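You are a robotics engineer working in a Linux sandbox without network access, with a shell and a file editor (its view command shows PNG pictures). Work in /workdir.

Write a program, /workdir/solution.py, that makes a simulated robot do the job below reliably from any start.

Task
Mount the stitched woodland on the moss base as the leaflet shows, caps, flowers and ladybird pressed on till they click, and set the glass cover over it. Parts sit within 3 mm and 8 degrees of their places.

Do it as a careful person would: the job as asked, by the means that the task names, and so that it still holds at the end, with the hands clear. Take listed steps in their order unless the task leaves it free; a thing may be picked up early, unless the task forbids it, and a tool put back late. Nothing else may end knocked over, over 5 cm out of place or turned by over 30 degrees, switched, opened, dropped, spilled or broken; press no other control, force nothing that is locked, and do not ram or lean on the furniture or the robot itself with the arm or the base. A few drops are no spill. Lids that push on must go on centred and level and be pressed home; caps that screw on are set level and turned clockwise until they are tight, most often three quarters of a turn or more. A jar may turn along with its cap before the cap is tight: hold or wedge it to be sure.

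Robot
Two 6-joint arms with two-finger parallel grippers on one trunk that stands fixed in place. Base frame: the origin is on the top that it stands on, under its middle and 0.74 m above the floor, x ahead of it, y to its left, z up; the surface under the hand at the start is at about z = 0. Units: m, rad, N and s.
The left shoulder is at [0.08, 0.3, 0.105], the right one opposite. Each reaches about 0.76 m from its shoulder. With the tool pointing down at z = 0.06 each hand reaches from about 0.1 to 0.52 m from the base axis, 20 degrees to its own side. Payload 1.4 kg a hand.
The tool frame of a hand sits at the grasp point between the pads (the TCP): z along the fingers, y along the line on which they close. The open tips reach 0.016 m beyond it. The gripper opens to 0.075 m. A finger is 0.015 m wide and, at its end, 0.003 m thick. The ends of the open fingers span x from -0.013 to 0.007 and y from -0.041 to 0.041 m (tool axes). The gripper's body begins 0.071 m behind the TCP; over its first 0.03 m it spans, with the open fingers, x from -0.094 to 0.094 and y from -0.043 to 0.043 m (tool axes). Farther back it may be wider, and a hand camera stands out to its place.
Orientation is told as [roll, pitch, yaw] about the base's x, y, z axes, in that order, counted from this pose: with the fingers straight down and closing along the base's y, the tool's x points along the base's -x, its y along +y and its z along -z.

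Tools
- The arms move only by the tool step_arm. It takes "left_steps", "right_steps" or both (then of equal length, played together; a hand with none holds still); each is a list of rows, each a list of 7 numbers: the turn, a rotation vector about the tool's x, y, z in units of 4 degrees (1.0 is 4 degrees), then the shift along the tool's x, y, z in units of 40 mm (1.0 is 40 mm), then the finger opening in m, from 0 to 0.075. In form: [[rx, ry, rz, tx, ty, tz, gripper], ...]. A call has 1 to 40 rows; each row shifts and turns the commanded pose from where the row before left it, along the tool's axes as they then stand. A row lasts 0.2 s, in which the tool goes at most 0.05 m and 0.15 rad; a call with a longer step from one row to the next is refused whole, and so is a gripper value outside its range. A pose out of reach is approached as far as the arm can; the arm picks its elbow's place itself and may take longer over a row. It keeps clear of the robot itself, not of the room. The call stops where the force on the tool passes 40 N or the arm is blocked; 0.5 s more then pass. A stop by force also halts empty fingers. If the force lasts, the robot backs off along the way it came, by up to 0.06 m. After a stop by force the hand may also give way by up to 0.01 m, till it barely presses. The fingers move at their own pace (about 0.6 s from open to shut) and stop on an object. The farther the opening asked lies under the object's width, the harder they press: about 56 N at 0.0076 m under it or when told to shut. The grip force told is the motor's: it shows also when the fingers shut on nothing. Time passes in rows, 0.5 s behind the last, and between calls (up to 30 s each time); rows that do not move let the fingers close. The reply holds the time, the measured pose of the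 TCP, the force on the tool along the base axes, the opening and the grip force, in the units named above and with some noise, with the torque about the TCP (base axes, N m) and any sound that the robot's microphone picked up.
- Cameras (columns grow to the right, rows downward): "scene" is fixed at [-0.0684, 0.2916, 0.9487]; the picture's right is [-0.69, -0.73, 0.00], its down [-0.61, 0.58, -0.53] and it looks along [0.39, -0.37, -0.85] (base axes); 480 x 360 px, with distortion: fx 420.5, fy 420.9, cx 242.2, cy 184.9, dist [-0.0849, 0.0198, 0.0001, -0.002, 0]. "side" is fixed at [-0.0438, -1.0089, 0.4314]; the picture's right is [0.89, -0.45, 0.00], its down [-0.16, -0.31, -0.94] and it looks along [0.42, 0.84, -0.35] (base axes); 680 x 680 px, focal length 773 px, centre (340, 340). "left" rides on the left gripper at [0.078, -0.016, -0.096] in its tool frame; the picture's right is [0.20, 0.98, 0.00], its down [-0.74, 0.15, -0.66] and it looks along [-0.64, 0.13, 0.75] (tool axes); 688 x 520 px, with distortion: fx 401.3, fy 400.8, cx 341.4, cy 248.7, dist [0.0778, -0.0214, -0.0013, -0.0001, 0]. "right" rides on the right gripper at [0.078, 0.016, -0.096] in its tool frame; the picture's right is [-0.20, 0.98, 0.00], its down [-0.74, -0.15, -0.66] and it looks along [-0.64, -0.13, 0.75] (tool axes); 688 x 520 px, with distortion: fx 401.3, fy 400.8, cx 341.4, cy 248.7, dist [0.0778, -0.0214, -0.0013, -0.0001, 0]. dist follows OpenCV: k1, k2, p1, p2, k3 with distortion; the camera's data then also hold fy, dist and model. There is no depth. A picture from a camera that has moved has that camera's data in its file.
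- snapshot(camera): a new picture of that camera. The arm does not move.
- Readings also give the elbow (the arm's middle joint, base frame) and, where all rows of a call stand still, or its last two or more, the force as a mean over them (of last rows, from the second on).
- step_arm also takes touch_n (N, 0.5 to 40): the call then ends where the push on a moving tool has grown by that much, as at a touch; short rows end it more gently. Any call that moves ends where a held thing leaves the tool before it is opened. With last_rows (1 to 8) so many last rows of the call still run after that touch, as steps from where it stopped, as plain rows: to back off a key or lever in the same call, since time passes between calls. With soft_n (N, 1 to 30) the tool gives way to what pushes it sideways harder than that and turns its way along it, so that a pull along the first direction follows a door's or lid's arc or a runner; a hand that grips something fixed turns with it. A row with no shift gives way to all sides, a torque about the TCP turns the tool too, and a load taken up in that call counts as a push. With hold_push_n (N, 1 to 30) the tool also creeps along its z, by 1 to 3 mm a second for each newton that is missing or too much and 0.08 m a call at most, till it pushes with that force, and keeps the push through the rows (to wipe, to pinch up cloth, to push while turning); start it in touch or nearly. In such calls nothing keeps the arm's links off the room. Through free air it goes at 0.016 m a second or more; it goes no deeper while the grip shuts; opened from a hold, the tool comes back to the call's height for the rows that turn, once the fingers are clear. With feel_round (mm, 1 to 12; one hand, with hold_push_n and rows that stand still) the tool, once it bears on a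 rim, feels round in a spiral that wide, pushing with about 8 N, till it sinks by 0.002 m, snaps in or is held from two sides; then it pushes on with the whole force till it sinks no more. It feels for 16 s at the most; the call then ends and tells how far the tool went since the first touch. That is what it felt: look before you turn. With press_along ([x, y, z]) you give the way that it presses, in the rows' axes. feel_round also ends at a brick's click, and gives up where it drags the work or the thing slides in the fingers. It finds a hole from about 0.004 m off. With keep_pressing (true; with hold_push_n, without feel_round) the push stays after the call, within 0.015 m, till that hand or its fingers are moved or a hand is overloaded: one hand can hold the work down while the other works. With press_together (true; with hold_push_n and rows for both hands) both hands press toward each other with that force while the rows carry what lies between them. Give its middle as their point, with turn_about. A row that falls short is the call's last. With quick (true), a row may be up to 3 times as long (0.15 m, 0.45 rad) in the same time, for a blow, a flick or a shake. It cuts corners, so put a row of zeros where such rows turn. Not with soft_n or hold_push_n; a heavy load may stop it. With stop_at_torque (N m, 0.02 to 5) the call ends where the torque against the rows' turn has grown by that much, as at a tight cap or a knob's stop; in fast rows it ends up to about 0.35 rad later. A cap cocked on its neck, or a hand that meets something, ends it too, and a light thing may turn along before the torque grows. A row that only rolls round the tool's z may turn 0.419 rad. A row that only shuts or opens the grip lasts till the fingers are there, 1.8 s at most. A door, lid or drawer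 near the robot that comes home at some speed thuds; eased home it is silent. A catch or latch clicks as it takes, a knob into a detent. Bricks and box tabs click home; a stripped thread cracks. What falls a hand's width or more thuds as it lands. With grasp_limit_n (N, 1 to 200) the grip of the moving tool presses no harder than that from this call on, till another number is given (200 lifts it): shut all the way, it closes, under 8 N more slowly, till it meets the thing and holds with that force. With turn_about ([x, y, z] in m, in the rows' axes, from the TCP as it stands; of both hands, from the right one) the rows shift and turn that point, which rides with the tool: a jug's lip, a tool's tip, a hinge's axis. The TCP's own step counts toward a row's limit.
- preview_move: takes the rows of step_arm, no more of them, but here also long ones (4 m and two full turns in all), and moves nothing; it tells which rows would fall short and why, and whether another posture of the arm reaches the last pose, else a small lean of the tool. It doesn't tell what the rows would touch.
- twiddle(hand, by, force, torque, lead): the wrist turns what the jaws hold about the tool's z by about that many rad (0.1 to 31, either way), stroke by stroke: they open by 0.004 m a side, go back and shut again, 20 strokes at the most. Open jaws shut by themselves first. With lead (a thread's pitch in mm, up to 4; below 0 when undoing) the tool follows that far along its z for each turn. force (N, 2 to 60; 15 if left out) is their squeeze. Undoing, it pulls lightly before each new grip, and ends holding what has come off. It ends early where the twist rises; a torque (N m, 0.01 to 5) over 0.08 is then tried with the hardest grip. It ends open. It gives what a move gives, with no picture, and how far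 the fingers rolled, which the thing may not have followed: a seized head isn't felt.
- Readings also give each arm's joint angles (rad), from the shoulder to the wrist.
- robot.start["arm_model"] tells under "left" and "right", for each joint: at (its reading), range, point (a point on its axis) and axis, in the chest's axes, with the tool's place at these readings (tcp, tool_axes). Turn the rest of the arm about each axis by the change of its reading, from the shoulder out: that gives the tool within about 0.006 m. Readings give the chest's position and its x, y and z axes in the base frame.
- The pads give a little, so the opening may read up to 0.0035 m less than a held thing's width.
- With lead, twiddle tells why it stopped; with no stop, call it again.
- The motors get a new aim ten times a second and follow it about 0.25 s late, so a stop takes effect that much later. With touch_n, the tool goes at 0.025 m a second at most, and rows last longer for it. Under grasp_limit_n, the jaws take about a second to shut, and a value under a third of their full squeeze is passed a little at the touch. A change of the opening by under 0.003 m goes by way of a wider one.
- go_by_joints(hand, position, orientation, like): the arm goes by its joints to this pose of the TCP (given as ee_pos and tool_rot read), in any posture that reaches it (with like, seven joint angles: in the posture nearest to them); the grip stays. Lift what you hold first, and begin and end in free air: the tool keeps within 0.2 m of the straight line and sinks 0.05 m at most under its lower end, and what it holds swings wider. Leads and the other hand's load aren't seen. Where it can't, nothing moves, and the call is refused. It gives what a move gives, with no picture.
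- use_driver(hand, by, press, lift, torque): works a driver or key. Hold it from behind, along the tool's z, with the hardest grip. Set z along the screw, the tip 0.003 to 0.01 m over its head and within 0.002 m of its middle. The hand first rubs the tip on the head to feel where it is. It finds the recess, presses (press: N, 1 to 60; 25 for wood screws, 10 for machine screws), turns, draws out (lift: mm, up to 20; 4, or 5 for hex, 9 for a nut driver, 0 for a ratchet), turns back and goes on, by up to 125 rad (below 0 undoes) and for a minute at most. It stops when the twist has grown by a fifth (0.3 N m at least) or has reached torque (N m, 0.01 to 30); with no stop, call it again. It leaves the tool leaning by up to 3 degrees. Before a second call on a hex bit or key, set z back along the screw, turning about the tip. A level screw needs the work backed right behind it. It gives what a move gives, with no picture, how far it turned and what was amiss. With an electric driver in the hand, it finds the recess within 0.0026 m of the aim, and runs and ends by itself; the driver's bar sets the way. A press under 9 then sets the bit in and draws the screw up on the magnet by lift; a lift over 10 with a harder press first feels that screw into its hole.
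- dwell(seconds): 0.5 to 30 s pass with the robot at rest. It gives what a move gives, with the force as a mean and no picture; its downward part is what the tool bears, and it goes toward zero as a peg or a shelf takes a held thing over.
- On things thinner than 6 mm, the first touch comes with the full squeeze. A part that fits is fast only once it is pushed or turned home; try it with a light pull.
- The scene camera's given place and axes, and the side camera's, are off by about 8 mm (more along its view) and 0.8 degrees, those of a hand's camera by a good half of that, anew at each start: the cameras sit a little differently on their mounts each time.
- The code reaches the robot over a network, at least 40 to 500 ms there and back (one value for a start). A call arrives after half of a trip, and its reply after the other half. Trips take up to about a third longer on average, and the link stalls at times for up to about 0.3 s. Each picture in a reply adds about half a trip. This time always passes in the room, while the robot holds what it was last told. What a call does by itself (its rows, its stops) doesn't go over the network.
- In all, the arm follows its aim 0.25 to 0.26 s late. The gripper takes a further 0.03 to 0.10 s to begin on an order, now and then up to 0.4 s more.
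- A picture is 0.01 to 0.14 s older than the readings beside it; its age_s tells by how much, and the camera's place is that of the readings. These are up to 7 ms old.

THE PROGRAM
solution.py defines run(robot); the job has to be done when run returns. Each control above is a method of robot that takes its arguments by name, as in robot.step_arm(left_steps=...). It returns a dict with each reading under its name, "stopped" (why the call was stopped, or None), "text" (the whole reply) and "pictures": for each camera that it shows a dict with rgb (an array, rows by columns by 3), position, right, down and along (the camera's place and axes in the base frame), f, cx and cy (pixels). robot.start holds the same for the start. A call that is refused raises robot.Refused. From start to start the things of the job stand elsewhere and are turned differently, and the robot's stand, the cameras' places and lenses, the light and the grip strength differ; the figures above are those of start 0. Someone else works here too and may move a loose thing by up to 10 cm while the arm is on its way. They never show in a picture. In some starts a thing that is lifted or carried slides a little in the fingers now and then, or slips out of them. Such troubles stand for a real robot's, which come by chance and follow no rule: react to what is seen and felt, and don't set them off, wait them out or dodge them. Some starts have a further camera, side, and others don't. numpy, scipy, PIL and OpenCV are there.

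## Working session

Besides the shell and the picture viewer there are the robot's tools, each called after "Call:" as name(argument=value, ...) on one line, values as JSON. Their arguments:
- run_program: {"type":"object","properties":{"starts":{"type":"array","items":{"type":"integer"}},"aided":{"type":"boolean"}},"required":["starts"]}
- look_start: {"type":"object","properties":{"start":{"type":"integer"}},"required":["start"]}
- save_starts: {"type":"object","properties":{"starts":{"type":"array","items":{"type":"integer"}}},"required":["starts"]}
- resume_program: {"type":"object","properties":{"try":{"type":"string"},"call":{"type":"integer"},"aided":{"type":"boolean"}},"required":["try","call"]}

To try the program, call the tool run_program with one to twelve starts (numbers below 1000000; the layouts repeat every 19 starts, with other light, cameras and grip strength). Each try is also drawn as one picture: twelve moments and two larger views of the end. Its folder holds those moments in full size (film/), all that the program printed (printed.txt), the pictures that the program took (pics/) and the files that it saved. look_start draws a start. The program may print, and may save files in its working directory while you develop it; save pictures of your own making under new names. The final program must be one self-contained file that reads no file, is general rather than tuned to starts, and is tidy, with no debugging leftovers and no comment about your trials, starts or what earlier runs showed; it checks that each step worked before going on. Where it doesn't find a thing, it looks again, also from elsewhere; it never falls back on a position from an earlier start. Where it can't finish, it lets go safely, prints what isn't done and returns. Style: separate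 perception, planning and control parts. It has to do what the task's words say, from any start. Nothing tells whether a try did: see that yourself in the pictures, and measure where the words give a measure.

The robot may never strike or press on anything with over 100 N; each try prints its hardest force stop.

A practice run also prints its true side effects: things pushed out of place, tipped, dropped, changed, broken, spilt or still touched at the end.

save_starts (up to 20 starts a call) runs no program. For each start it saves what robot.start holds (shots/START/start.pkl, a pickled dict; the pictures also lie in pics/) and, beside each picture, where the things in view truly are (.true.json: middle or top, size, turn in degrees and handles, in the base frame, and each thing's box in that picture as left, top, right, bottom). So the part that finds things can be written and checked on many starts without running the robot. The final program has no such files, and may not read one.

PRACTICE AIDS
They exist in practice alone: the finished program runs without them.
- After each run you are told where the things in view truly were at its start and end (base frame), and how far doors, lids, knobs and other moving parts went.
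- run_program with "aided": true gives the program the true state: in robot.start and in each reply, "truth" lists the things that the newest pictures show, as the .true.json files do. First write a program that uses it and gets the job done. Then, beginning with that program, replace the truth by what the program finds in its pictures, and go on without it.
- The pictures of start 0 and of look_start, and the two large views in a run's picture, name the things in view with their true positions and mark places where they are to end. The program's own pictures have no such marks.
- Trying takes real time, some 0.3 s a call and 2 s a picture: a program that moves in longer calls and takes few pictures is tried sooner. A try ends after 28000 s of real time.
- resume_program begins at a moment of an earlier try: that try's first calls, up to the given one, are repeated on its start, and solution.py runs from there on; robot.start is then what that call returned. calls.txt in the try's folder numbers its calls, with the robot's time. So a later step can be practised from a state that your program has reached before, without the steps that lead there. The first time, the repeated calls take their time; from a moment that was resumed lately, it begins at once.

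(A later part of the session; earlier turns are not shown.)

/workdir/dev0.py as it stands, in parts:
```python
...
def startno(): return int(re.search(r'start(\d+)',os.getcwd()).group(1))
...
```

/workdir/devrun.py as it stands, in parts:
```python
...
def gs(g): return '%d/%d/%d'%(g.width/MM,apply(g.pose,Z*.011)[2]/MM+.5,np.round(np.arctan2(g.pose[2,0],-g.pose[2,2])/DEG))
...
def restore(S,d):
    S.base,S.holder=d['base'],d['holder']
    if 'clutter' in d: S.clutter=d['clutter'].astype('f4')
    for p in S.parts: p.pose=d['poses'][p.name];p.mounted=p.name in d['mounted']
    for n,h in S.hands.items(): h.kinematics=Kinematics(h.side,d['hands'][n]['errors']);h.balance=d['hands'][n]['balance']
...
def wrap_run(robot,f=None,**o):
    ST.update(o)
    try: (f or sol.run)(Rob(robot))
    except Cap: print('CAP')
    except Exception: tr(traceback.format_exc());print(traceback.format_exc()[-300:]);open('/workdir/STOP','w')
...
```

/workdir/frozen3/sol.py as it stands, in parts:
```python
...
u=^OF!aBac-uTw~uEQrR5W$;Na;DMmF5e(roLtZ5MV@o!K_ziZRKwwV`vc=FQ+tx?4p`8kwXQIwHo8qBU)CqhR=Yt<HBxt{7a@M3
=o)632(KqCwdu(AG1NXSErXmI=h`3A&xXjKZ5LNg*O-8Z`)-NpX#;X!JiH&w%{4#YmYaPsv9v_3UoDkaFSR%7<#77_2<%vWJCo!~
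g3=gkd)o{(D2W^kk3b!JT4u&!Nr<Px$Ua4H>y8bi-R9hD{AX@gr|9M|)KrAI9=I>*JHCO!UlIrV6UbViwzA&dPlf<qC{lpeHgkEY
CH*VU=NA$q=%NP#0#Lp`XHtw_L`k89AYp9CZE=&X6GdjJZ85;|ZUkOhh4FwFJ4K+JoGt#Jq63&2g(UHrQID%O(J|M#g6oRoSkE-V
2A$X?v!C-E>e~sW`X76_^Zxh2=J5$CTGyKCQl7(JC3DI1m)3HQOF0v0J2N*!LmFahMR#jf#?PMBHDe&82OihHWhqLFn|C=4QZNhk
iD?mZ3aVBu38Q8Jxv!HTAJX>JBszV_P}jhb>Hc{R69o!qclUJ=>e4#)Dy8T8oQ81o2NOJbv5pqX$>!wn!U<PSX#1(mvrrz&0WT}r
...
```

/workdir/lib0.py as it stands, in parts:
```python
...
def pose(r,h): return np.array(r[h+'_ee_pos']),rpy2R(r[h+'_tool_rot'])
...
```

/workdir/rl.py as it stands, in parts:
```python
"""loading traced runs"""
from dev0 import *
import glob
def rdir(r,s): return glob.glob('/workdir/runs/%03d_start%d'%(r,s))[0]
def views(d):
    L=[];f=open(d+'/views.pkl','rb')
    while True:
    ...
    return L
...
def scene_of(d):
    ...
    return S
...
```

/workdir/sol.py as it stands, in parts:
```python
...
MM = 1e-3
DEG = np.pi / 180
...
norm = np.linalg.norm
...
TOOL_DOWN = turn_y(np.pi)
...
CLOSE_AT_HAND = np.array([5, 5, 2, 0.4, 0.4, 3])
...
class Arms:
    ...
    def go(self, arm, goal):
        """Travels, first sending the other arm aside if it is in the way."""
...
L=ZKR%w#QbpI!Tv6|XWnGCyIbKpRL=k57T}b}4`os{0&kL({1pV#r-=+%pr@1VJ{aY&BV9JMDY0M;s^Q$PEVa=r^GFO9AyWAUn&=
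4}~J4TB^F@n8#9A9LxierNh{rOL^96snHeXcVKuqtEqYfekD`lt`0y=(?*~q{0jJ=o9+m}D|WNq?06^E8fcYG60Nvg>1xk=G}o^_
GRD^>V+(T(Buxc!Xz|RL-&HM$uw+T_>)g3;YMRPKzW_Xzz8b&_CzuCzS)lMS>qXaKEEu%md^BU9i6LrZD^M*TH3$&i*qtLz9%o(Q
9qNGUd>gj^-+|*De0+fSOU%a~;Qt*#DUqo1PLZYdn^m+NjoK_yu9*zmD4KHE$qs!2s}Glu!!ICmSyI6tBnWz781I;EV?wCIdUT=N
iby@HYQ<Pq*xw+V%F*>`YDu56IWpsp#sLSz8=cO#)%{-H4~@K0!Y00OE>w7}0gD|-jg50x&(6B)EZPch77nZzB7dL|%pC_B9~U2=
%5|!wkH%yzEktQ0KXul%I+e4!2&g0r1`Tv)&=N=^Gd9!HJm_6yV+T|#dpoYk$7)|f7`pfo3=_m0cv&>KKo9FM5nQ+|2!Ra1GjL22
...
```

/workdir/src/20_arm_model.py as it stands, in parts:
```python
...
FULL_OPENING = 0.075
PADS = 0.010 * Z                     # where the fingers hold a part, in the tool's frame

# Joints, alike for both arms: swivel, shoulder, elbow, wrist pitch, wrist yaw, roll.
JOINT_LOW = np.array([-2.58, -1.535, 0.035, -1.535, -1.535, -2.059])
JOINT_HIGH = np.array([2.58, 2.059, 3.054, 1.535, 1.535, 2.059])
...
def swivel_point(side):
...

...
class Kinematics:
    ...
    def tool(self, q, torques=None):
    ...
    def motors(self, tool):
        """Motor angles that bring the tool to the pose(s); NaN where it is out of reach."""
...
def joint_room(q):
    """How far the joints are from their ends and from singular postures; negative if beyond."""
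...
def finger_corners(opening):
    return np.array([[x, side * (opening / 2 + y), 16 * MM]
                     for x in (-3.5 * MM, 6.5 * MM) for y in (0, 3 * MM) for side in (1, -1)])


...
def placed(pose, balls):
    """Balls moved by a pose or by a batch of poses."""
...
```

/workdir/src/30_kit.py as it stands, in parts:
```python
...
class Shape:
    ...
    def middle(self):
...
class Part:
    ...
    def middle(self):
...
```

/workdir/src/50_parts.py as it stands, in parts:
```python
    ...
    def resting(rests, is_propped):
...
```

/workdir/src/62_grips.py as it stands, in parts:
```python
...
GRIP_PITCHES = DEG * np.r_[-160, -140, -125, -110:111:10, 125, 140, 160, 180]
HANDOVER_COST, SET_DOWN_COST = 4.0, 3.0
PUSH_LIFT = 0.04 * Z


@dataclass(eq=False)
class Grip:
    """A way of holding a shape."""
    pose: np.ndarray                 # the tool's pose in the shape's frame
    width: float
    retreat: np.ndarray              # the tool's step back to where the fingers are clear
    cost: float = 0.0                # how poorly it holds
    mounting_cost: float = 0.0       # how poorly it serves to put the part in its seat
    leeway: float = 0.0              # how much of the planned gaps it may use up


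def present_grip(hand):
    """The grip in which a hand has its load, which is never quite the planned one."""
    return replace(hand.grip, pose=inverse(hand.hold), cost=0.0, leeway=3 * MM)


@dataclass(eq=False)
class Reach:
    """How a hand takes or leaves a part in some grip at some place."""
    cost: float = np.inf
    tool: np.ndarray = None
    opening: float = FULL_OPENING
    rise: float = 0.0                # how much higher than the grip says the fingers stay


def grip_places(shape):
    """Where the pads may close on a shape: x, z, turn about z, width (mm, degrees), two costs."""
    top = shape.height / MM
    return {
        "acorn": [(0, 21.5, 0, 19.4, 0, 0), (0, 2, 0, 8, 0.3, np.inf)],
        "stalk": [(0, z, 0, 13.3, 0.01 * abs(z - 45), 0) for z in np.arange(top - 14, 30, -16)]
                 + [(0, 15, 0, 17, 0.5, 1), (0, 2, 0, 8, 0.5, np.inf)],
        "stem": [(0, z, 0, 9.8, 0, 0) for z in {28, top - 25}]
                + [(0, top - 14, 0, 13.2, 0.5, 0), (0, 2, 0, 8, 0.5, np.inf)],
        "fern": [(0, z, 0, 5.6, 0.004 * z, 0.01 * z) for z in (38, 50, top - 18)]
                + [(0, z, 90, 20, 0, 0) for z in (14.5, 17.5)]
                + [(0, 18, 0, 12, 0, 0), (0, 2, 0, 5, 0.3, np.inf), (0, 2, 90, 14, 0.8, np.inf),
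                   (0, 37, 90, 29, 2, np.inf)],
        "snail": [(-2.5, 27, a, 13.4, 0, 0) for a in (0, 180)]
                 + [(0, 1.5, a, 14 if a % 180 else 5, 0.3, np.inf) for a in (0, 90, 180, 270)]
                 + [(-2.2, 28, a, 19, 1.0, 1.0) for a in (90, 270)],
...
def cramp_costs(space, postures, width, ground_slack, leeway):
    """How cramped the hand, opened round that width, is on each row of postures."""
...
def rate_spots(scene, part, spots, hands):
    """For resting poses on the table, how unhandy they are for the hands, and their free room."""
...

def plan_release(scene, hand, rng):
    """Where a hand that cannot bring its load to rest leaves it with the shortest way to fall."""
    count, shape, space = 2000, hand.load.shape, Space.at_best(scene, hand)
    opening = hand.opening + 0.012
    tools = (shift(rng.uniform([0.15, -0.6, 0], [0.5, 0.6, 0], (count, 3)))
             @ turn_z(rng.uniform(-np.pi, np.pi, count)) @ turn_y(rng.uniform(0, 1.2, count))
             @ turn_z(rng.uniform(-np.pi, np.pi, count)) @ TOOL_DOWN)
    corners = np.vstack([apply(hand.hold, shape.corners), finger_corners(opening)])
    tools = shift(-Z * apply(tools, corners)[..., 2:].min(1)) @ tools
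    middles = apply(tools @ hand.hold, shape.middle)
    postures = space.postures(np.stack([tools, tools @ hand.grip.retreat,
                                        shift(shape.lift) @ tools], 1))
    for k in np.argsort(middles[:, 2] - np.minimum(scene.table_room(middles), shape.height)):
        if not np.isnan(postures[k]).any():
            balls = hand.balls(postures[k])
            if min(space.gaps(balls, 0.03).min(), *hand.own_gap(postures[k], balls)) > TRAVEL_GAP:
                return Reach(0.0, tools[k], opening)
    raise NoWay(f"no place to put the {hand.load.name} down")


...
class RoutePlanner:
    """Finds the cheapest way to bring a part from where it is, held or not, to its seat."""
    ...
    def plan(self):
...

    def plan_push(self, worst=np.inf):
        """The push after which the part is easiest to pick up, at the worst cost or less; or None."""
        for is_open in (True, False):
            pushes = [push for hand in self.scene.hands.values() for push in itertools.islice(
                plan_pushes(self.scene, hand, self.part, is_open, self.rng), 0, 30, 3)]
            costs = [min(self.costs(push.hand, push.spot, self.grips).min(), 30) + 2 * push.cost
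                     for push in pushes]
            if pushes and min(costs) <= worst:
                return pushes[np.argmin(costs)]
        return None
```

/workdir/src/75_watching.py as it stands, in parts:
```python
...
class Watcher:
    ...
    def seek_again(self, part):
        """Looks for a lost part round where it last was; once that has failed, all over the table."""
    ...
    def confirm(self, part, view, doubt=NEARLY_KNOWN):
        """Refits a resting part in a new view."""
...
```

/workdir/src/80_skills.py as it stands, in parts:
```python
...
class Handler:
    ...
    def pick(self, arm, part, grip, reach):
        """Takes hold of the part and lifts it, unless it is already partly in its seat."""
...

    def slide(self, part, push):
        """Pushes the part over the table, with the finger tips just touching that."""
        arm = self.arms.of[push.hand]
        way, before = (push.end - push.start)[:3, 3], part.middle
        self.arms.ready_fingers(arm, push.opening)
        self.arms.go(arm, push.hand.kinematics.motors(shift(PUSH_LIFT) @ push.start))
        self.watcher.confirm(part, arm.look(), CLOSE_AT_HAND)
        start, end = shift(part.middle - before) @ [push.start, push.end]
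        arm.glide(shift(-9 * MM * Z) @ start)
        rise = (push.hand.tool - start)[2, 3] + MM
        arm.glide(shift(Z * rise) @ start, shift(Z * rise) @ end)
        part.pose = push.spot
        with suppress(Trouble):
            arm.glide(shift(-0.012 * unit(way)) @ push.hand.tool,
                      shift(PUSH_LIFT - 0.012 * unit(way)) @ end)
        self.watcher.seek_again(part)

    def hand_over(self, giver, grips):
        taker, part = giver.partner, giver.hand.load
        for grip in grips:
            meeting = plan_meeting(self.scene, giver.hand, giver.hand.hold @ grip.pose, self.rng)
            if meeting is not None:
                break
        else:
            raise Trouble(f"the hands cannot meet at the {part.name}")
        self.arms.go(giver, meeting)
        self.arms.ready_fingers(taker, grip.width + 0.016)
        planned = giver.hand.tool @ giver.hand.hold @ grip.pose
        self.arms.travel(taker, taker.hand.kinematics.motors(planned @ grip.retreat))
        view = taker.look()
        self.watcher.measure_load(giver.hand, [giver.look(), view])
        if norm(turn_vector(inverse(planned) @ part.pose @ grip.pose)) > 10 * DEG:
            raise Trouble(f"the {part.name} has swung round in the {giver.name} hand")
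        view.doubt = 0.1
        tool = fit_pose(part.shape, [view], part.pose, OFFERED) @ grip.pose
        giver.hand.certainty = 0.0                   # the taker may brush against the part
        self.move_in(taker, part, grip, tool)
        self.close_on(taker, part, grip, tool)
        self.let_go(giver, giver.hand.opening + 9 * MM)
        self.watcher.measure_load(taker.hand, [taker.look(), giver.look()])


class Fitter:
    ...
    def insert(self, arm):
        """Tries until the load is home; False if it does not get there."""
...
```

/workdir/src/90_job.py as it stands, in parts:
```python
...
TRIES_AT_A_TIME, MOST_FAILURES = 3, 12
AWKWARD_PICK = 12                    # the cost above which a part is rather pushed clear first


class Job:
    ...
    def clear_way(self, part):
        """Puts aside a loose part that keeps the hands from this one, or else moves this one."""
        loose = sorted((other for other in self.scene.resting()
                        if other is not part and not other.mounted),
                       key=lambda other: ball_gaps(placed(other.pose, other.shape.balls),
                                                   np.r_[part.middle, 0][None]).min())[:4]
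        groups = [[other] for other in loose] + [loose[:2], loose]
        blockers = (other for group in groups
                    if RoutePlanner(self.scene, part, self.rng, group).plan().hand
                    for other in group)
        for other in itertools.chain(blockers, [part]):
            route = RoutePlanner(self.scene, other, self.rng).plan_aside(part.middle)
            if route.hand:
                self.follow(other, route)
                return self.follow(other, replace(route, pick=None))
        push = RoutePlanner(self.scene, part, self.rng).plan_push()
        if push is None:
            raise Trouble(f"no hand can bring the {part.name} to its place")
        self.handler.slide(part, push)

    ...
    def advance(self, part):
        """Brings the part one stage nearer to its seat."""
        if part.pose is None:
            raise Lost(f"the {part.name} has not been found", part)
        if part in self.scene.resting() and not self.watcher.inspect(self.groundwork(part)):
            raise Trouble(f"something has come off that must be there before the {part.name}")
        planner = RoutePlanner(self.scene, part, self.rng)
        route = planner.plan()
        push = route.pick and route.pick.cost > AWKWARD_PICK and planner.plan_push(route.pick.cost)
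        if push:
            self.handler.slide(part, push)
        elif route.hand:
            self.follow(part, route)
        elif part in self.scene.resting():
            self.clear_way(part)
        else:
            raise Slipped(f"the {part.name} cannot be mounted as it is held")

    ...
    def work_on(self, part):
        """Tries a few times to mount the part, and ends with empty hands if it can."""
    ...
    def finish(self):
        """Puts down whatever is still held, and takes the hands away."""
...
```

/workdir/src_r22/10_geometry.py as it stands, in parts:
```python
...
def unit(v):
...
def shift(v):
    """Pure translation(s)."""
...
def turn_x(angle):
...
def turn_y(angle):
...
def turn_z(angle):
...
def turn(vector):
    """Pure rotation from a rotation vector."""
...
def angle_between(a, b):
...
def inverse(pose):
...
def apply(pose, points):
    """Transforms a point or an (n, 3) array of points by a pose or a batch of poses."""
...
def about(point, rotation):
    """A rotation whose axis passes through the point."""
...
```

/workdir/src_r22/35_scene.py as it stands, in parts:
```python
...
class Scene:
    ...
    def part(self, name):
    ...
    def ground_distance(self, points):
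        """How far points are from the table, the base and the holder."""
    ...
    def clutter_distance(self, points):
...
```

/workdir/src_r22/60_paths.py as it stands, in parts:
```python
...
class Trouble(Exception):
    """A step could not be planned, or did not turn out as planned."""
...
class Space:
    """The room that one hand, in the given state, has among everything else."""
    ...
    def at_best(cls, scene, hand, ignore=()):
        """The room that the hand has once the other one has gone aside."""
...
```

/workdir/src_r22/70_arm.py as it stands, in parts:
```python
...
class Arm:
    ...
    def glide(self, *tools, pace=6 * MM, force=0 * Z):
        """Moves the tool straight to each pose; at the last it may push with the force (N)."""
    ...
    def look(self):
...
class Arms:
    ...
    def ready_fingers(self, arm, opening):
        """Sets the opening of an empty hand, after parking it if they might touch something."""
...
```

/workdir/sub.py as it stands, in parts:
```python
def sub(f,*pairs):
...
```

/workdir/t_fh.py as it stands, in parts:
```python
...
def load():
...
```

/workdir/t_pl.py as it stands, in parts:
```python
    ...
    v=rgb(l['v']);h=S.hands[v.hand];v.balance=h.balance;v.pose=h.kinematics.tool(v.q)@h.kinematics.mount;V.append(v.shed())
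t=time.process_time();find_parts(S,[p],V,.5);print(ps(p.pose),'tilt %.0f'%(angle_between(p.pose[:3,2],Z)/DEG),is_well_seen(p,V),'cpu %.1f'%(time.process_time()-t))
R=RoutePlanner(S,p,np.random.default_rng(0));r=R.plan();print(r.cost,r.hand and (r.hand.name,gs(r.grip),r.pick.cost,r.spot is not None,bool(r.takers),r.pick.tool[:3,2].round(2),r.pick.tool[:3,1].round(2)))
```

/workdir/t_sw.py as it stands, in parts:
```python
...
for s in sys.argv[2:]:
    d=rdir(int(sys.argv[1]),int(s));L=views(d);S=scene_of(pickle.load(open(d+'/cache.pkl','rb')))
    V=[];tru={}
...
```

```bash
cd /workdir; cat > t_far.py <<'E'
import re,glob,numpy as np
R=[]
for d in sorted(glob.glob('runs/02[1-3]_start*')):
    try: L=open(d+'/trace.txt').read().splitlines()
    except: continue
    for i,l in enumerate(L):
        m=re.search(r"> pick \('(\w+)', '([\w ]+)', '\[(.*?)\] r\[(.*?)\]",l)
        if m:
            p=np.array(m.group(3).split(),float);r=np.array(m.group(4).split(),float)
            dist=np.hypot(p[0]-60,p[1]-(300 if m.group(1)=='left' else -300))
            pl=[x for x in L[max(0,i-3):i] if ' plan ' in x]
            nxt=next((x[19:].strip()[:60] for x in L[i+1:i+400] if re.search('PRINT|> mount|> set_cover',x)),'')
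            if dist>500: R.append((dist,d[5:].replace('_start',' '),m.group(2),p.round().astype(int).tolist(),'lie' if np.hypot(*r[:2])>20 else 'up',pl[-1].split('cost')[1] if pl else '',nxt.replace('PRINT Setback:','!!') if 'PRINT' in nxt else ''))
for r in sorted(R): print('%.0f'%r[0],*r[1:])
E
python3 t_far.py
```

```text
501 021 40 tall fern [549, 190, 8] lie  8.9 left 14/2/-125 pick takers 
501 023 75 blue flower [422, 646, 14] up  1.6 left 28/11/20 pick  
505 023 75 snail [322, 732, -3] up  2.5 left 13/25/10 pick  
507 023 73 outer acorn [551, 174, 0] up  4.4 left 19/20/-30 pick  
508 022 54 outer acorn [552, 174, 0] up  4.5 left 19/20/-30 pick  
509 023 75 short fern [490, 573, 5] lie  13.4 left 14/2/-125 pick takers 
509 022 41 tall fern [569, 306, 7] lie  9.3 left 14/2/80 pick takers 
510 023 76 short stalk [563, 217, 0] up  2.2 left 13/29/-20 pick  
514 023 65 inner acorn [573, 266, 0] up  2.2 left 19/20/20 pick  
514 022 46 outer acorn [573, 266, 1] up  2.7 left 19/20/20 pick  
514 023 69 short fern [536, 494, 6] lie  14.9 left 20/15/-100 pick takers 
515 022 50 short fern [537, 494, 8] lie  16.0 left 14/2/-125 pick takers !! the left hand did not get hold of the short f
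517 022 50 short fern [539, 496, 1] lie  15.9 left 20/15/-100 pick takers 
519 021 45 tall fern [579, 310, 6] lie  8.8 left 20/15/-100 pick takers 
519 022 48 blue flower [409, 84, 18] up  1.8 right 28/11/20 pick  
519 023 67 blue flower [410, 84, 18] up  1.9 right 28/11/20 pick  
521 023 75 cover [360, -126, 2] up  2.2 left 27/165/-60 pick  
528 023 66 short fern [467, -637, 4] lie  14.6 right 20/17/70 pick takers !! the right hand did not get hold of the short 
529 021 40 short stalk [588, 314, 0] up  2.3 left 13/29/-20 pick  
530 023 68 tall stalk [422, 686, 3] up  2.1 left 13/71/-30 pick  
530 022 49 tall stalk [423, 686, 5] up  2.1 left 13/71/-30 pick  
531 023 66 short fern [465, -642, 5] lie  15.4 right 20/13/50 pick takers 
531 021 45 blue flower [274, 186, 16] up  1.7 right 28/11/20 pick  
532 021 45 ladybird [425, 87, 0] up  4.9 right 18/7/20 pick  
539 023 65 ladybird [425, 97, 0] up  4.5 right 18/7/20 pick  
540 022 51 short fern [466, 656, 6] lie  12.3 left 20/15/90 pick takers 
540 023 76 blue flower [293, 187, 17] up  1.7 right 28/11/20 pick  
541 022 46 ladybird [427, 97, 0] up  4.4 right 18/7/20 pick  
541 023 66 short stalk [564, 105, 0] up  5.1 left 13/29/-30 pick  
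541 022 47 short stalk [564, 103, 1] up  5.8 left 13/29/-30 pick  
542 023 70 short fern [468, 657, 6] lie  12.6 left 20/15/90 pick takers 
543 023 68 medium stalk [512, 599, 0] up  2.2 left 13/49/-30 pick  
544 022 49 medium stalk [513, 601, -4] up  2.2 left 13/49/-30 pick  
545 022 47 tall stem [418, 112, 7] up  2.5 right 9/26/20 pick  
547 023 66 tall stem [419, 112, 6] up  2.7 right 13/63/-30 pick  
548 022 44 tall stem [411, 120, 5] up  2.7 right 9/26/30 pick  
550 023 69 blue flower [409, 725, -5] up  5.6 left 28/11/-30 pick  
550 023 76 tall fern [581, 123, 5] lie  15.0 left 20/13/50 pick takers 
550 022 50 blue flower [410, 724, -5] up  5.6 left 28/11/-30 pick  
552 023 76 tall stem [419, 119, 6] up  2.8 right 13/63/-30 pick  
553 022 48 tall stem [411, 128, 6] up  2.9 right 13/63/-30 pick  
554 023 75 outer acorn [569, 517, -1] up  7.0 left 19/20/-10 pick  !! the outer acorn is not where it was.
554 023 75 outer acorn [569, 518, -2] up  4.7 left 19/20/10 pick  !! the left hand has lost sight of the outer aco
554 023 67 tall stem [413, 127, 5] up  3.0 right 13/63/-30 pick  
554 023 75 outer acorn [570, 518, -1] up  8.8 left 19/20/-10 pick  !! the left hand did not get hold of the outer a
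555 023 75 outer acorn [570, 518, -2] up  7.0 left 19/20/10 pick  !! the left hand has lost sight of the outer aco
555 022 51 yellow cap [500, -38, -2] up  6.3 left 34/7/-30 pick  
556 023 73 tall stem [428, 117, 6] up  2.9 right 13/63/-30 pick  
556 023 70 yellow cap [501, -39, -2] up  6.3 left 34/7/-30 pick  
557 022 54 tall stem [428, 117, 6] up  2.8 right 13/63/-30 pick  
557 023 74 snail [617, 288, -1] up  4.5 left 13/25/-30 pick  
566 023 75 outer acorn [579, 525, 11] lie  19.3 left 19/21/-80 pick takers 
570 021 45 white flower [138, 265, -1] up  9.6 right 28/11/-40 pick spot  
571 022 50 cover [448, -119, 0] up  2.8 left 27/166/-70 pick  
577 023 69 snail [544, 613, -1] up  5.4 left 13/25/0 pick  
580 022 50 snail [546, 615, -4] up  5.6 left 13/25/-20 pick  
604 023 72 short fern [575, 616, 4] lie  14.7 left 14/2/90 pick takers !! the left hand did not get hold of the short f
608 023 66 medium stalk [151, 301, 1] up  7.8 right 13/33/-40 pick  !! the right hand fell short of its aim.
609 023 66 medium stalk [151, 303, -2] up  9.1 right 13/50/-50 pick  !! the medium stalk is not where it was.
610 023 72 short fern [582, 616, 2] lie  14.0 left 14/2/80 pick takers !! the left hand did not get hold of the short f
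610 022 47 medium stalk [150, 304, -1] up  8.1 right 13/33/-40 pick  !! the right hand fell short of its aim.
620 023 72 short fern [593, 617, 0] lie  17.8 left 14/2/90 pick takers !! the left hand did not get hold of the short f
624 023 72 short fern [597, 618, 0] lie  18.9 left 5/2/100 pick takers 
652 023 69 inner acorn [589, 680, -1] up  8.4 left 19/20/-50 pick  
654 022 50 inner acorn [591, 682, -2] up  8.6 left 19/20/-50 pick  
655 023 68 tall fern [585, 692, 4] lie  17.5 left 14/2/-140 pick takers !! the left hand did not get hold of the tall fe
656 022 49 tall fern [585, 693, 4] lie  17.3 left 14/2/-140 pick takers !! the left hand has lost sight of the tall fern
657 022 49 tall fern [587, 693, 2] lie  21.5 left 14/2/-140 pick takers !! the left hand has lost sight of the tall fern
657 022 49 tall fern [586, 693, 0] lie  20.3 left 14/2/-140 pick takers !! the left hand has lost sight of the tall fern
657 022 49 tall fern [587, 693, 0] lie  23.8 left 14/2/-140 pick takers !! the left hand did not get hold of the tall fe
678 023 68 tall fern [603, 706, 3] lie  23.8 left 5/2/-160 pick takers !! the left hand did not get hold of the tall fe
```

```bash
cd /workdir; cp -r src src_r23; cat sub.py; cat > tmp/e.py <<'E'
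import sys;sys.path.insert(0,'/workdir')
from sub import sub
sub('62_grips.py',
('@dataclass\nclass Push:','def plan_release','''@dataclass
class Push:
    """How the tips of the fingers slide a part over the table."""
    hand: Hand
    opening: float
    start: np.ndarray                # the tool's poses
    end: np.ndarray
    hover: float                     # how far over the height at which they touch they are led
    spot: np.ndarray                 # where the part should come to lie
    cost: float                      # how cramped the hand is on the way


def pushing_attitudes(outward, manner, rng):
    """Random attitudes of a tool that moves a part along x, given the headings away from its arm."""
    count = len(outward)
    if manner == STEER:
        return (turn_z(np.pi * rng.integers(2, size=count)) @ turn_y(rng.uniform(-0.8, 0.8, count))
                @ turn_x(rng.uniform(-0.1, 0.1, count)) @ TOOL_DOWN)
    return (turn_z(rng.normal(outward, 0.5)) @ turn_y(rng.uniform(-1.25, 0.5, count))
            @ turn_z(rng.uniform(-2, 2, count)) @ TOOL_DOWN)


def pushing_touches(hand, part, frames, manner, rng):
    """Tool poses and openings at which the fingers meet a part, to move it along each frame's x."""
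    skin = apply(inverse(frames) @ part.pose, part.shape.skin[::7])
    ahead, aside, up = np.moveaxis(skin, -1, 0)
    x, y, _ = -apply(inverse(frames), swivel_point(hand.side)).T
    attitudes = pushing_attitudes(np.arctan2(y, x), manner, rng)
    openings = np.clip(np.ptp(aside, axis=1) / 2 * (manner == STEER), 8 * MM, 0.03)
    if manner == DRAG:
        tips = skin[:, up[0] > up.max() - MM].mean(1) + 8 * MM * attitudes[:, :3, 2] * [1, 1, 0]
    else:
        rears = np.min(ahead * (abs(aside) < openings[:, None] / 2), 1, keepdims=True)
        tips = X * rears + 3 * MM * Z
    return frames @ shift(tips) @ attitudes @ shift(-16 * MM * Z), openings * (manner == STEER)


def plan_pushes(scene, hand, part, manner, rng):
    """Pushes that bring the part to a handier place, best first."""
    count, drags = 3000, manner == DRAG
    frames = shift(part.middle * [1, 1, 0]) @ turn_z(rng.uniform(-np.pi, np.pi, count))
    steps = frames[:, :3, 0] * rng.uniform(0.02, 0.2 if drags else 0.1, (count, 1))
    touches, openings = pushing_touches(hand, part, frames, manner, rng)
    starts = shift(-unit(steps) * rng.uniform(0.01, 0.04, (count, 1)) * (not drags)) @ touches
    ends, spots = shift(steps) @ touches, shift(steps) @ part.pose
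    before, during = Space.at_best(scene, hand, [part] * drags), Space.at_best(scene, hand, [part])
    postures = before.postures(np.stack([shift(PUSH_LIFT) @ starts, starts,
                                         *np.linspace(touches, ends, 8)], 1))
    valid = np.flatnonzero(joint_room(postures).min(1) > 0)
    costs, room = rate_spots(scene, part, np.array([part.pose, *spots[valid]]), [hand])
    for cost, k in sorted(zip(costs[1:], valid)):
        cramps = [cramp_costs(space, some[None], openings[k] - 7 * MM, 6 * MM, 0)[0]
                  for space, some in ((before, postures[k, :2]), (during, postures[k, 2:]))]
        way = np.linspace(part.pose, spots[k], 10)
        if cost < costs[0] + 0.02 and np.max(cramps) < np.inf \\
                and rate_spots(scene, part, way, [hand])[1].min() >= min(room[0], 5 * MM):
            yield Push(hand, openings[k], starts[k], ends[k], -0.012 if drags else MM, spots[k],
                       np.sum(cramps))


'''),
('PUSH_LIFT = 0.04 * Z\n','''PUSH_LIFT = 0.04 * Z

# Open fingers steer a part between them.  Shut ones may lean any way, and so reach farther:
# they nudge it from behind, or drag it along by pressing on its top.
STEER, NUDGE, DRAG = range(3)
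'''),
('    def plan_push(self, worst=np.inf):',None,'''    def plan_push(self, manners, worst=np.inf):
        """The push after which the part is easiest to pick up, at the worst cost at most."""
        for manner in manners:
            pushes = [push for hand in self.scene.hands.values() for push in itertools.islice(
                plan_pushes(self.scene, hand, self.part, manner, self.rng), 0, 30, 3)]
            costs = [min(self.costs(push.hand, push.spot, self.grips).min(), 30) + 2 * push.cost
                     for push in pushes]
            if pushes and min(costs) <= worst:
                return pushes[np.argmin(costs)]
        return None
'''))
sub('90_job.py',('.plan_push()','.plan_push((STEER, NUDGE, DRAG))'),
('planner.plan_push(route.pick.cost)','planner.plan_push((STEER, NUDGE), route.pick.cost)'))
E
python3 tmp/e.py; python3 build.py; cat > t_drag.py <<'E'
"""t_drag.py run start view part"""
from rl import *
from devrun import gs
d=rdir(int(sys.argv[1]),int(sys.argv[2]));L=views(d);c=pickle.load(open(d+'/cache.pkl','rb'))
S=scene_of(dict(L[int(sys.argv[3])]['state'],clutter=c['clutter']));S.sought=[];p=S.part(sys.argv[4].replace('_',' '));rng=np.random.default_rng(0)
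for h in S.hands.values(): h.load=None
for it in range(2):
    t=time.process_time();u=RoutePlanner(S,p,rng).plan_push([DRAG])
    if u is None: print('none');break
    q=u.hand.kinematics.motors(u.start)
    print(u.hand.name,'from',p.middle.round(3),'by',((u.spot-p.pose)[:2,3]/MM).round(),'tilt %.0f'%(angle_between(u.start[:3,2],-Z)/DEG),'q',q.round(2),'room %.2f cost %.1f'%(joint_room(q),u.cost),'cpu %.1f'%(time.process_time()-t),end=' ')
    p.pose=u.spot;r=RoutePlanner(S,p,rng).plan();print('-> %.1f'%r.cost,r.grip and gs(r.grip),r.pick and r.pick.cost,'dist %.3f'%norm((p.middle-swivel_point(u.hand.side))[:2]))
E
timeout 250 python3 t_drag.py 23 68 87 tall_fern; timeout 250 python3 t_drag.py 23 72 111 short_fern
```

```text
def sub(f,*pairs):
    f=f if '/' in f else '/workdir/src/'+f;s=open(f).read()
    for p in pairs:
        assert p[0] in s,(f,p[0])
        if len(p)==2: s=s.replace(*p)
        else: a=s.index(p[0]);b=s.index(p[1],a) if p[1] else len(s);s=s[:a]+p[2]+s[b:]
    open(f,'w').write(s)
left from [0.612 0.733 0.002] by [-21.  -5.] tilt 52 q [ 0.76  1.14  0.75  0.37 -0.27 -0.72] room 0.25 cost 1.3 cpu 3.7 -> 15.9 14/2/-140 4.551534600177239 dist 0.683
left from [0.592 0.729 0.002] by [-10.  21.] tilt 44 q [ 0.74  1.    0.97  0.4  -0.05 -1.28] room 0.47 cost 1.3 cpu 4.9 -> 14.6 14/2/-140 3.331330077773159 dist 0.689
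left from [0.583 0.576 0.004] by [-95. -15.] tilt 39 q [ 0.6   0.9   1.03  0.51 -0.11 -0.38] room 0.53 cost 0.7 cpu 8.3 -> 9.6 14/2/80 3.2818782059365623 dist 0.501
left from [0.488 0.561 0.004] by [ -2. -41.] tilt 9 q [ 0.54  0.93  0.84  1.2  -0.03  1.34] room 0.34 cost 0.6 cpu 7.1 -> 8.5 20/15/90 2.218647028922592 dist 0.479
```

```bash
cd /workdir; cat > t_top.py <<'E'
"""t_top.py run start view"""
from rl import *
d=rdir(int(sys.argv[1]),int(sys.argv[2]));L=views(d);c=pickle.load(open(d+'/cache.pkl','rb'))
S=scene_of(dict(L[int(sys.argv[3])]['state'],clutter=c['clutter']));S.sought=[]
y,x=np.meshgrid(np.arange(1,-1,-.002),np.arange(.8,-.1,-.002));P=np.stack([x,y,0*x+.012],-1)
im=np.full(x.shape+(3,),255,np.uint8);im[S.clutter_distance(P)<0]=190;im[S.clutter_distance(P+.05*Z)<0]=120;im[S.ground_distance(P.reshape(-1,3)).reshape(x.shape)<0]=(150,220,150)
px=lambda p:(int((1-p[1])/.002),int((.8-p[0])/.002))
for p in S.resting():
    for b in placed(p.pose,p.shape.balls): cv2.circle(im,px(b),max(1,int(b[3]/.002)),(0,0,200),-1)
    if not p.mounted: cv2.putText(im,p.name,px(p.middle),0,.4,(0,0,0))
for s in (1,-1): cv2.circle(im,px(swivel_point(s)),25,(200,0,0),2);cv2.circle(im,px(swivel_point(s)),250,(200,0,0),1)
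cv2.imwrite('v/a.png',im)
E
python3 t_top.py 23 68 87; N=400 python3 - <<'E'
import cv2,numpy as np,glob
a=cv2.imread('/workdir/v/a.png');b=cv2.imread('/workdir/runs/023_start68/v/090.png');b=cv2.resize(b,(595,450));cv2.imwrite('/workdir/v/a.png',np.hstack([a,b]))
E
```

```text
(no output)
```

View /workdir/v/a.png

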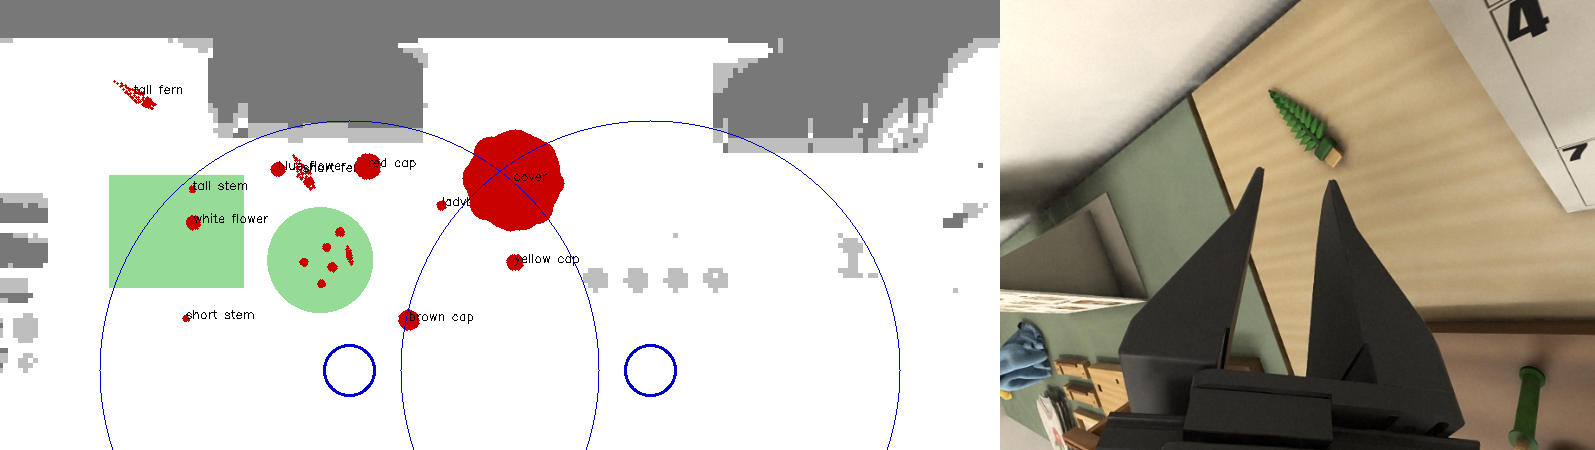

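```bash
cd /workdir; sed -n 1,121p src/10_geometry.py | grep -A7 -E "^def (turn|about|turn_onto)\(" | head -40; cat > tmp/e.py <<'E'
import sys;sys.path.insert(0,'/workdir')
from sub import sub
sub('62_grips.py',
('''    start: np.ndarray                # the tool's poses
    end: np.ndarray
''','''    way: np.ndarray                  # the tool's poses
'''),
('def plan_pushes(','def plan_release','''def plan_pushes(scene, hand, part, manner, rng):
    """Pushes that bring the part to a handier place, best first.  A hand rears up as it drags."""
    count, drags = 3000, manner == DRAG
    frames = shift(part.middle * [1, 1, 0]) @ turn_z(rng.uniform(-np.pi, np.pi, count))
    steps = frames[:, :3, 0] * rng.uniform(0.02, 0.2 if drags else 0.1, (count, 1))
    touches, openings = pushing_touches(hand, part, frames, manner, rng)
    starts = shift(-unit(steps) * rng.uniform(0.01, 0.04, (count, 1)) * (not drags)) @ touches
    rearing = np.cross(touches[:, 2, :3], Z) * rng.uniform(0, drags, (count, 1))
    ways = np.stack([shift(PUSH_LIFT) @ starts, starts]
                    + [shift(steps * share) @ touches @ about(TIPS, turn(rearing * share))
                       for share in np.linspace(0, 1, 6)], 1)
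    spots = shift(steps) @ part.pose
    before, during = Space.at_best(scene, hand, [part] * drags), Space.at_best(scene, hand, [part])
    postures = before.postures(ways)
    valid = np.flatnonzero(joint_room(postures).min(1) > 0)
    costs, room = rate_spots(scene, part, np.array([part.pose, *spots[valid]]), [hand])
    for cost, k in sorted(zip(costs[1:], valid)):
        if cost > costs[0] + (-0.02 if drags else 0.02):
            break
        cramps = [cramp_costs(space, some[None], openings[k] - 7 * MM, 6 * MM, 0)[0]
                  for space, some in ((before, postures[k, :2]), (during, postures[k, 2:]))]
        track = np.linspace(part.pose, spots[k], 10)
        if np.max(cramps) < np.inf \\
                and rate_spots(scene, part, track, [hand])[1].min() >= min(room[0], 5 * MM):
            yield Push(hand, openings[k], ways[k, 1:], -0.012 if drags else MM, spots[k],
                       np.sum(cramps))


'''),
('attitudes @ shift(-16 * MM * Z)','attitudes @ shift(-TIPS)'))
sub('20_arm_model.py',("in the tool's frame\n\n# Joints","in the tool's frame\nTIPS = 0.016 * Z\n\n# Joints"),
("side * (opening / 2 + y), 16 * MM]","side * (opening / 2 + y), TIPS[2]]"))
sub('80_skills.py',('    def slide(','    def hand_over','''    def slide(self, part, push):
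        """Moves the part over the table with the finger tips, and looks where it has got to."""
        arm, before = self.arms.of[push.hand], part.middle
        self.arms.ready_fingers(arm, push.opening)
        self.arms.go(arm, push.hand.kinematics.motors(shift(PUSH_LIFT) @ push.way[0]))
        self.watcher.confirm(part, arm.look(), CLOSE_AT_HAND)
        way, before = shift(part.middle - before) @ push.way, part.middle
        arm.glide(shift(-9 * MM * Z) @ way[0])
        way = shift(Z * ((push.hand.tool - way[0])[2, 3] + push.hover)) @ way
        part.pose, back = push.spot, 0.012 * unit((way[0] - way[-1])[:3, 3])
        with suppress(Trouble):
            arm.glide(*way)
        with suppress(Trouble):
            arm.glide(shift(back - Z * push.hover) @ push.hand.tool,
                      shift(back + PUSH_LIFT) @ push.hand.tool)
        self.watcher.seek_again(part)
        if part.pose is not None and norm(part.middle - before) < 0.012:
            raise Trouble(f"the {part.name} did not come along with the fingers")

'''))
E
python3 tmp/e.py; python3 build.py; sed -i 's/u\.start/u.way[0]/g' t_drag.py t_push.py; timeout 250 python3 t_drag.py 23 68 87 tall_fern; timeout 250 python3 t_drag.py 23 72 111 short_fern
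```

```text
def turn(vector):
    """Pure rotation from a rotation vector."""
    pose = np.eye(4)
    pose[:3, :3] = cv2.Rodrigues(np.array(vector, float))[0]
    return pose


def turn_vector(pose):
--
def turn_onto(a, b):
    """The shortest rotation that takes direction a to direction b."""
    axis = np.cross(a, b)
    angle = np.arctan2(norm(axis), a @ b)
    if norm(axis) < 1e-9:
        axis = np.cross(a, X if abs(a[0]) < 0.9 else Y)
    return turn(unit(axis) * angle)

--
def about(point, rotation):
    """A rotation whose axis passes through the point."""
    return shift(point) @ rotation @ shift(-np.asarray(point, float))


def heading(pose):
    return np.arctan2(pose[..., 1, 0], pose[..., 0, 0])
Traceback (most recent call last):
  File "/workdir/t_drag.py", line 8, in <module>
    t=time.process_time();u=RoutePlanner(S,p,rng).plan_push([DRAG])
                            ~~~~~~~~~~~~~~~~~~~~~~~~~~~~~~~^^^^^^^^
  File "/workdir/sol.py", line 2297, in plan_push
    pushes = [push for hand in self.scene.hands.values() for push in itertools.islice(
                                                                     ~~~~~~~~~~~~~~~~^
  File "/workdir/sol.py", line 2158, in plan_pushes
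    + [shift(steps * share) @ touches @ about(TIPS, turn(rearing * share))
                                                    ~~~~^^^^^^^^^^^^^^^^^
  File "/workdir/sol.py", line 72, in turn
    pose[:3, :3] = cv2.Rodrigues(np.array(vector, float))[0]
                   ~~~~~~~~~~~~~^^^^^^^^^^^^^^^^^^^^^^^^^
cv2.error: OpenCV(4.12.0) /io/opencv/modules/calib3d/src/calibration_base.cpp:131: error: (-2:Unspecified error) in function 'void cv::Rodrigues(cv::InputArray, cv::OutputArray, cv::OutputArray)'
> Input matrix must be 1x3 or 3x1 for a rotation vector, or 3x3 for a rotation matrix:
>     '((srcSz == Size(3, 1) || srcSz == Size(1, 3)) && srccn == 1) || (srcSz == Size(1, 1) && srccn == 3) || (srcSz == Size(3, 3) && srccn == 1)'
> where
>     'srcSz' is [3 x 3000]

Traceback (most recent call last):
  File "/workdir/t_drag.py", line 8, in <module>
    t=time.process_time();u=RoutePlanner(S,p,rng).plan_push([DRAG])
                            ~~~~~~~~~~~~~~~~~~~~~~~~~~~~~~~^^^^^^^^
  File "/workdir/sol.py", line 2297, in plan_push
    pushes = [push for hand in self.scene.hands.values() for push in itertools.islice(
                                                                     ~~~~~~~~~~~~~~~~^
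  File "/workdir/sol.py", line 2158, in plan_pushes
    + [shift(steps * share) @ touches @ about(TIPS, turn(rearing * share))
                                                    ~~~~^^^^^^^^^^^^^^^^^
  File "/workdir/sol.py", line 72, in turn
    pose[:3, :3] = cv2.Rodrigues(np.array(vector, float))[0]
                   ~~~~~~~~~~~~~^^^^^^^^^^^^^^^^^^^^^^^^^
cv2.error: OpenCV(4.12.0) /io/opencv/modules/calib3d/src/calibration_base.cpp:131: error: (-2:Unspecified error) in function 'void cv::Rodrigues(cv::InputArray, cv::OutputArray, cv::OutputArray)'
> Input matrix must be 1x3 or 3x1 for a rotation vector, or 3x3 for a rotation matrix:
>     '((srcSz == Size(3, 1) || srcSz == Size(1, 3)) && srccn == 1) || (srcSz == Size(1, 1) && srccn == 3) || (srcSz == Size(3, 3) && srccn == 1)'
> where
>     'srcSz' is [3 x 3000]
```

```bash
cd /workdir; cat > tmp/e.py <<'E'
import sys;sys.path.insert(0,'/workdir')
from sub import sub
sub('62_grips.py',
('def pushing_attitudes(','    spots = shift(steps) @ part.pose','''def pushing_attitudes(outward, manner, rng):
    """Random attitudes, stage by stage, of a tool that moves a part along x.

    outward are the headings away from its arm.  A hand rears up as it drags.
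    """
    count = len(outward)
    if manner == STEER:
        swings, leans = np.pi * rng.integers(2, size=count), rng.uniform(-0.8, 0.8, count)
        twists = turn_x(rng.uniform(-0.1, 0.1, count))
    else:
        swings, leans = rng.normal(outward, 0.5), rng.uniform(-1.25, 0.5, count)
        twists = turn_z(rng.uniform(-2, 2, count))
    leans = leans * (1 - PUSH_STAGES * rng.uniform(0, manner == DRAG, count))
    return turn_z(swings) @ turn_y(leans) @ twists @ TOOL_DOWN


def pushing_ways(hand, part, frames, steps, manner, rng):
    """Rows of tool poses that move a part by the steps along the frames' x; and the openings."""
    skin = apply(inverse(frames) @ part.pose, part.shape.skin[::7])
    ahead, aside, up = np.moveaxis(skin, -1, 0)
    x, y, _ = -apply(inverse(frames), swivel_point(hand.side)).T
    attitudes = pushing_attitudes(np.arctan2(y, x), manner, rng)
    openings = np.clip(np.ptp(aside, axis=1) / 2 * (manner == STEER), 8 * MM, 0.03)
    if manner == DRAG:
        tips = skin[:, up[0] > up.max() - MM].mean(1) + 8 * MM * attitudes[0, :, :3, 2] * [1, 1, 0]
    else:
        rears = np.min(ahead * (abs(aside) < openings[:, None] / 2), 1, keepdims=True)
        tips = X * rears + 3 * MM * Z
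    ways = shift(steps * PUSH_STAGES[:, None]) @ frames @ shift(tips) @ attitudes @ shift(-TIPS)
    run_ups = unit(steps) * rng.uniform(0.01, 0.04, (len(steps), 1)) * (manner != DRAG)
    return (np.stack([shift(PUSH_LIFT - run_ups) @ ways[0], shift(-run_ups) @ ways[0], *ways], 1),
            openings * (manner == STEER))


def plan_pushes(scene, hand, part, manner, rng):
    """Pushes that bring the part to a handier place, best first."""
    count, drags = 3000, manner == DRAG
    frames = shift(part.middle * [1, 1, 0]) @ turn_z(rng.uniform(-np.pi, np.pi, count))
    steps = frames[:, :3, 0] * rng.uniform(0.02, 0.2 if drags else 0.1, (count, 1))
    ways, openings = pushing_ways(hand, part, frames, steps, manner, rng)
'''),
('PUSH_LIFT = 0.04 * Z\n','PUSH_LIFT, PUSH_STAGES = 0.04 * Z, np.linspace(0, 1, 6)[:, None]\n'))
E
python3 tmp/e.py; python3 build.py; timeout 250 python3 t_drag.py 23 68 87 tall_fern; timeout 250 python3 t_drag.py 23 72 111 short_fern; sed -n 280,284p runs/023_start68/calls.txt | cut -c1-150; grep -n "look.*#111\|plan short fern" runs/023_start72/trace.txt | head -3; sed -n 354,357p runs/023_start72/calls.txt | cut -c1-150
```

```text
left from [0.612 0.733 0.002] by [-77.  -2.] tilt 46 q [ 0.69  1.04  0.93  0.46 -0.37  1.86] room 0.20 cost 1.5 cpu 1.9 -> 14.1 14/2/-125 2.7435079552726065 dist 0.642
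left from [0.535 0.731 0.002] by [  3. -70.] tilt 35 q [ 0.8   0.9   1.07  0.55 -0.   -1.31] room 0.57 cost 0.6 cpu 1.7 -> 13.5 14/2/-125 2.140424440739841 dist 0.599
left from [0.583 0.576 0.004] by [-89. -23.] tilt 31 q [ 0.49  0.95  0.9   0.87  0.41 -1.94] room 0.12 cost 0.6 cpu 8.0 -> 9.6 14/2/80 3.2795038060823534 dist 0.502
left from [0.494 0.553 0.004] by [  3. -70.] tilt 35 q [ 0.7   0.52  1.72  0.27 -0.09 -1.2 ] room 0.86 cost 0.6 cpu 1.8 -> 8.3 20/15/90 2.0680374423988948 dist 0.473
280 563.8 s step_arm
281 565.7 s step_arm
282 565.8 s snapshot
283 571.8 s step_arm
284 576.5 s step_arm
558: 355  849.3   119   look left #111
563: 355  849.3   122  plan short fern cost 14.7 left 14/2/90 pick takers
591: 375  903.2   130  plan short fern cost 14.0 left 14/2/80 pick takers
354 849.3 s step_arm
355 849.7 s snapshot
356 858.0 s step_arm
357 859.7 s step_arm
```

```bash
cd /workdir; cat > tmp/e.py <<'E'
import sys;sys.path.insert(0,'/workdir')
from sub import sub
sub('62_grips.py',
('HANDOVER_COST, SET_DOWN_COST = 4.0, 3.0\n','''HANDOVER_COST, SET_DOWN_COST = 4.0, 3.0
AWKWARD_PICK = 12                    # the cost above which a part is rather pushed clear first
FAR_PICK = 0.55                      # the reach beyond which a lying part is rather drawn in first
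'''),
('''                return pushes[np.argmin(costs)]
        return None
''','''                return pushes[np.argmin(costs)]
        return None

    def plan_easing(self, route):
        """A push that is worth making before the part is picked up by the route; or None."""
        part, pick = self.part, route.pick
        is_far = norm((pick.tool[:3, 3] - swivel_point(route.hand.side))[:2]) > FAR_PICK
        if is_far and part.pose[2, 2] < 0.5 and part.failures % 2 == 0:
            return self.plan_push([DRAG], pick.cost + 3)
        return self.plan_push([STEER, NUDGE], pick.cost) if pick.cost > AWKWARD_PICK else None
'''))
sub('90_job.py',('.plan_push((STEER, NUDGE, DRAG))','.plan_push([STEER, NUDGE, DRAG])'),
('route.pick.cost > AWKWARD_PICK and planner.plan_push((STEER, NUDGE), route.pick.cost)','planner.plan_easing(route)'),
('AWKWARD_PICK = 12                    # the cost above which a part is rather pushed clear first\n',''))
E
python3 tmp/e.py; python3 build.py; cat >> devrun.py <<'E'
def resumed(run,ks,names):
    """a run function that takes the scene from view ks[start] of an earlier run and works on the named parts"""
    def f(robot):
        import rl
        s=startno();d=rl.rdir(run,s);c=pickle.load(open(d+'/cache.pkl','rb'));st=rl.views(d)[ks[s]]['state']
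        job=Job(robot);restore(job.scene,dict(st,clutter=c['clutter']));job.watcher.moss=c['moss'];job.scene.sought=[]
        for p in job.scene.parts: p.clicked=p.mounted and p.shape.snaps_on
        for n in names[s]: job.work_on(job.scene.part(n));print(n,job.scene.part(n).mounted)
        job.finish()
    return f
E
cat > solution.py <<'E'
import sys;sys.path.insert(0,'/workdir')
from devrun import *
def run(robot): wrap_run(robot,resumed(23,{68:87,72:111},{68:['tall fern'],72:['short fern']}),cap=12)
E
grep -n "def startno" -A3 dev0.py lib0.py; rm -f STOP
```

```text
dev0.py:15:def startno(): return int(re.search(r'start(\d+)',os.getcwd()).group(1))
dev0.py-16-def rule_clutter(sy,floor=0.):
dev0.py-17-    x=CLUTTER_CORNER[0]+np.arange(CLUTTER_CELLS[0])[:,None]*.01;y=CLUTTER_CORNER[1]+np.arange(CLUTTER_CELLS[1])[None]*.01
dev0.py-18-    h=np.zeros(CLUTTER_CELLS[:2])+floor
```

Call:
resume_program(try="023_start68", call=281, aided=true)

```text
start 68: the program ran to its end; ended at 566 s after 0 calls; force stops 0; side effects: none; picture: runs/024_start68/film.png
truly, at the start (base frame, m): moss base middle [0.281, 0.363, 0.017], turned 15.0 degrees; stitched snail middle [0.079, 0.751, 0.018], turned 56.0 degrees; stitched acorn middle [0.448, 0.33, 0.021], turned -85.0 degrees; stitched acorn middle [0.058, 0.495, 0.021], turned -127.0 degrees; tall fern middle [0.611, 0.74, 0.005], turned -33.0 degrees; short fern middle [0.457, 0.399, 0.005], turned 121.0 degrees; short toadstool stalk middle [0.482, 0.536, 0.023], turned -175.0 degrees; medium toadstool stalk middle [0.512, 0.604, 0.033], turned 52.0 degrees; tall toadstool stalk middle [0.421, 0.69, 0.05], turned -90.0 degrees; short flower stem middle [0.162, 0.631, 0.027], turned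 140.0 degrees; tall flower stem middle [0.421, 0.62, 0.046], turned -90.0 degrees; glass cover middle [0.443, -0.023, 0.091], turned -164.0 degrees; toadstool cap middle [0.278, -0.027, 0.009], turned 99.0 degrees; toadstool cap middle [0.161, 0.184, 0.01], turned -16.0 degrees; toadstool cap middle [0.468, 0.268, 0.014], turned -13.0 degrees; flower head middle [0.354, 0.618, 0.027], turned 48.0 degrees
truly, at the end (base frame, m): moss base middle [0.281, 0.363, 0.017], turned 14.0 degrees; stitched snail middle [0.288, 0.303, 0.041], turned 14.0 degrees; stitched acorn middle [0.266, 0.337, 0.043], turned -176.0 degrees; stitched acorn middle [0.337, 0.321, 0.043], turned 45.0 degrees; tall fern middle [0.611, 0.74, 0.005], turned -33.0 degrees; short fern middle [0.457, 0.399, 0.005], turned 121.0 degrees; short toadstool stalk middle [0.305, 0.349, 0.045], turned 28.0 degrees; medium toadstool stalk middle [0.232, 0.359, 0.055], turned 4.0 degrees; tall toadstool stalk middle [0.276, 0.394, 0.066], turned -105.0 degrees; short flower stem middle [0.162, 0.631, 0.027], turned 140.0 degrees; tall flower stem middle [0.421, 0.62, 0.046], turned -90.0 degrees; glass cover middle [0.443, -0.023, 0.091], turned -164.0 degrees; toadstool cap middle [0.278, -0.027, 0.009], turned 99.0 degrees; toadstool cap middle [0.161, 0.184, 0.01], turned -16.0 degrees; toadstool cap middle [0.468, 0.268, 0.014], turned -13.0 degrees; flower head middle [0.354, 0.618, 0.027], turned 48.0 degrees
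CAP
cpu 8 views 0 rss 214
```

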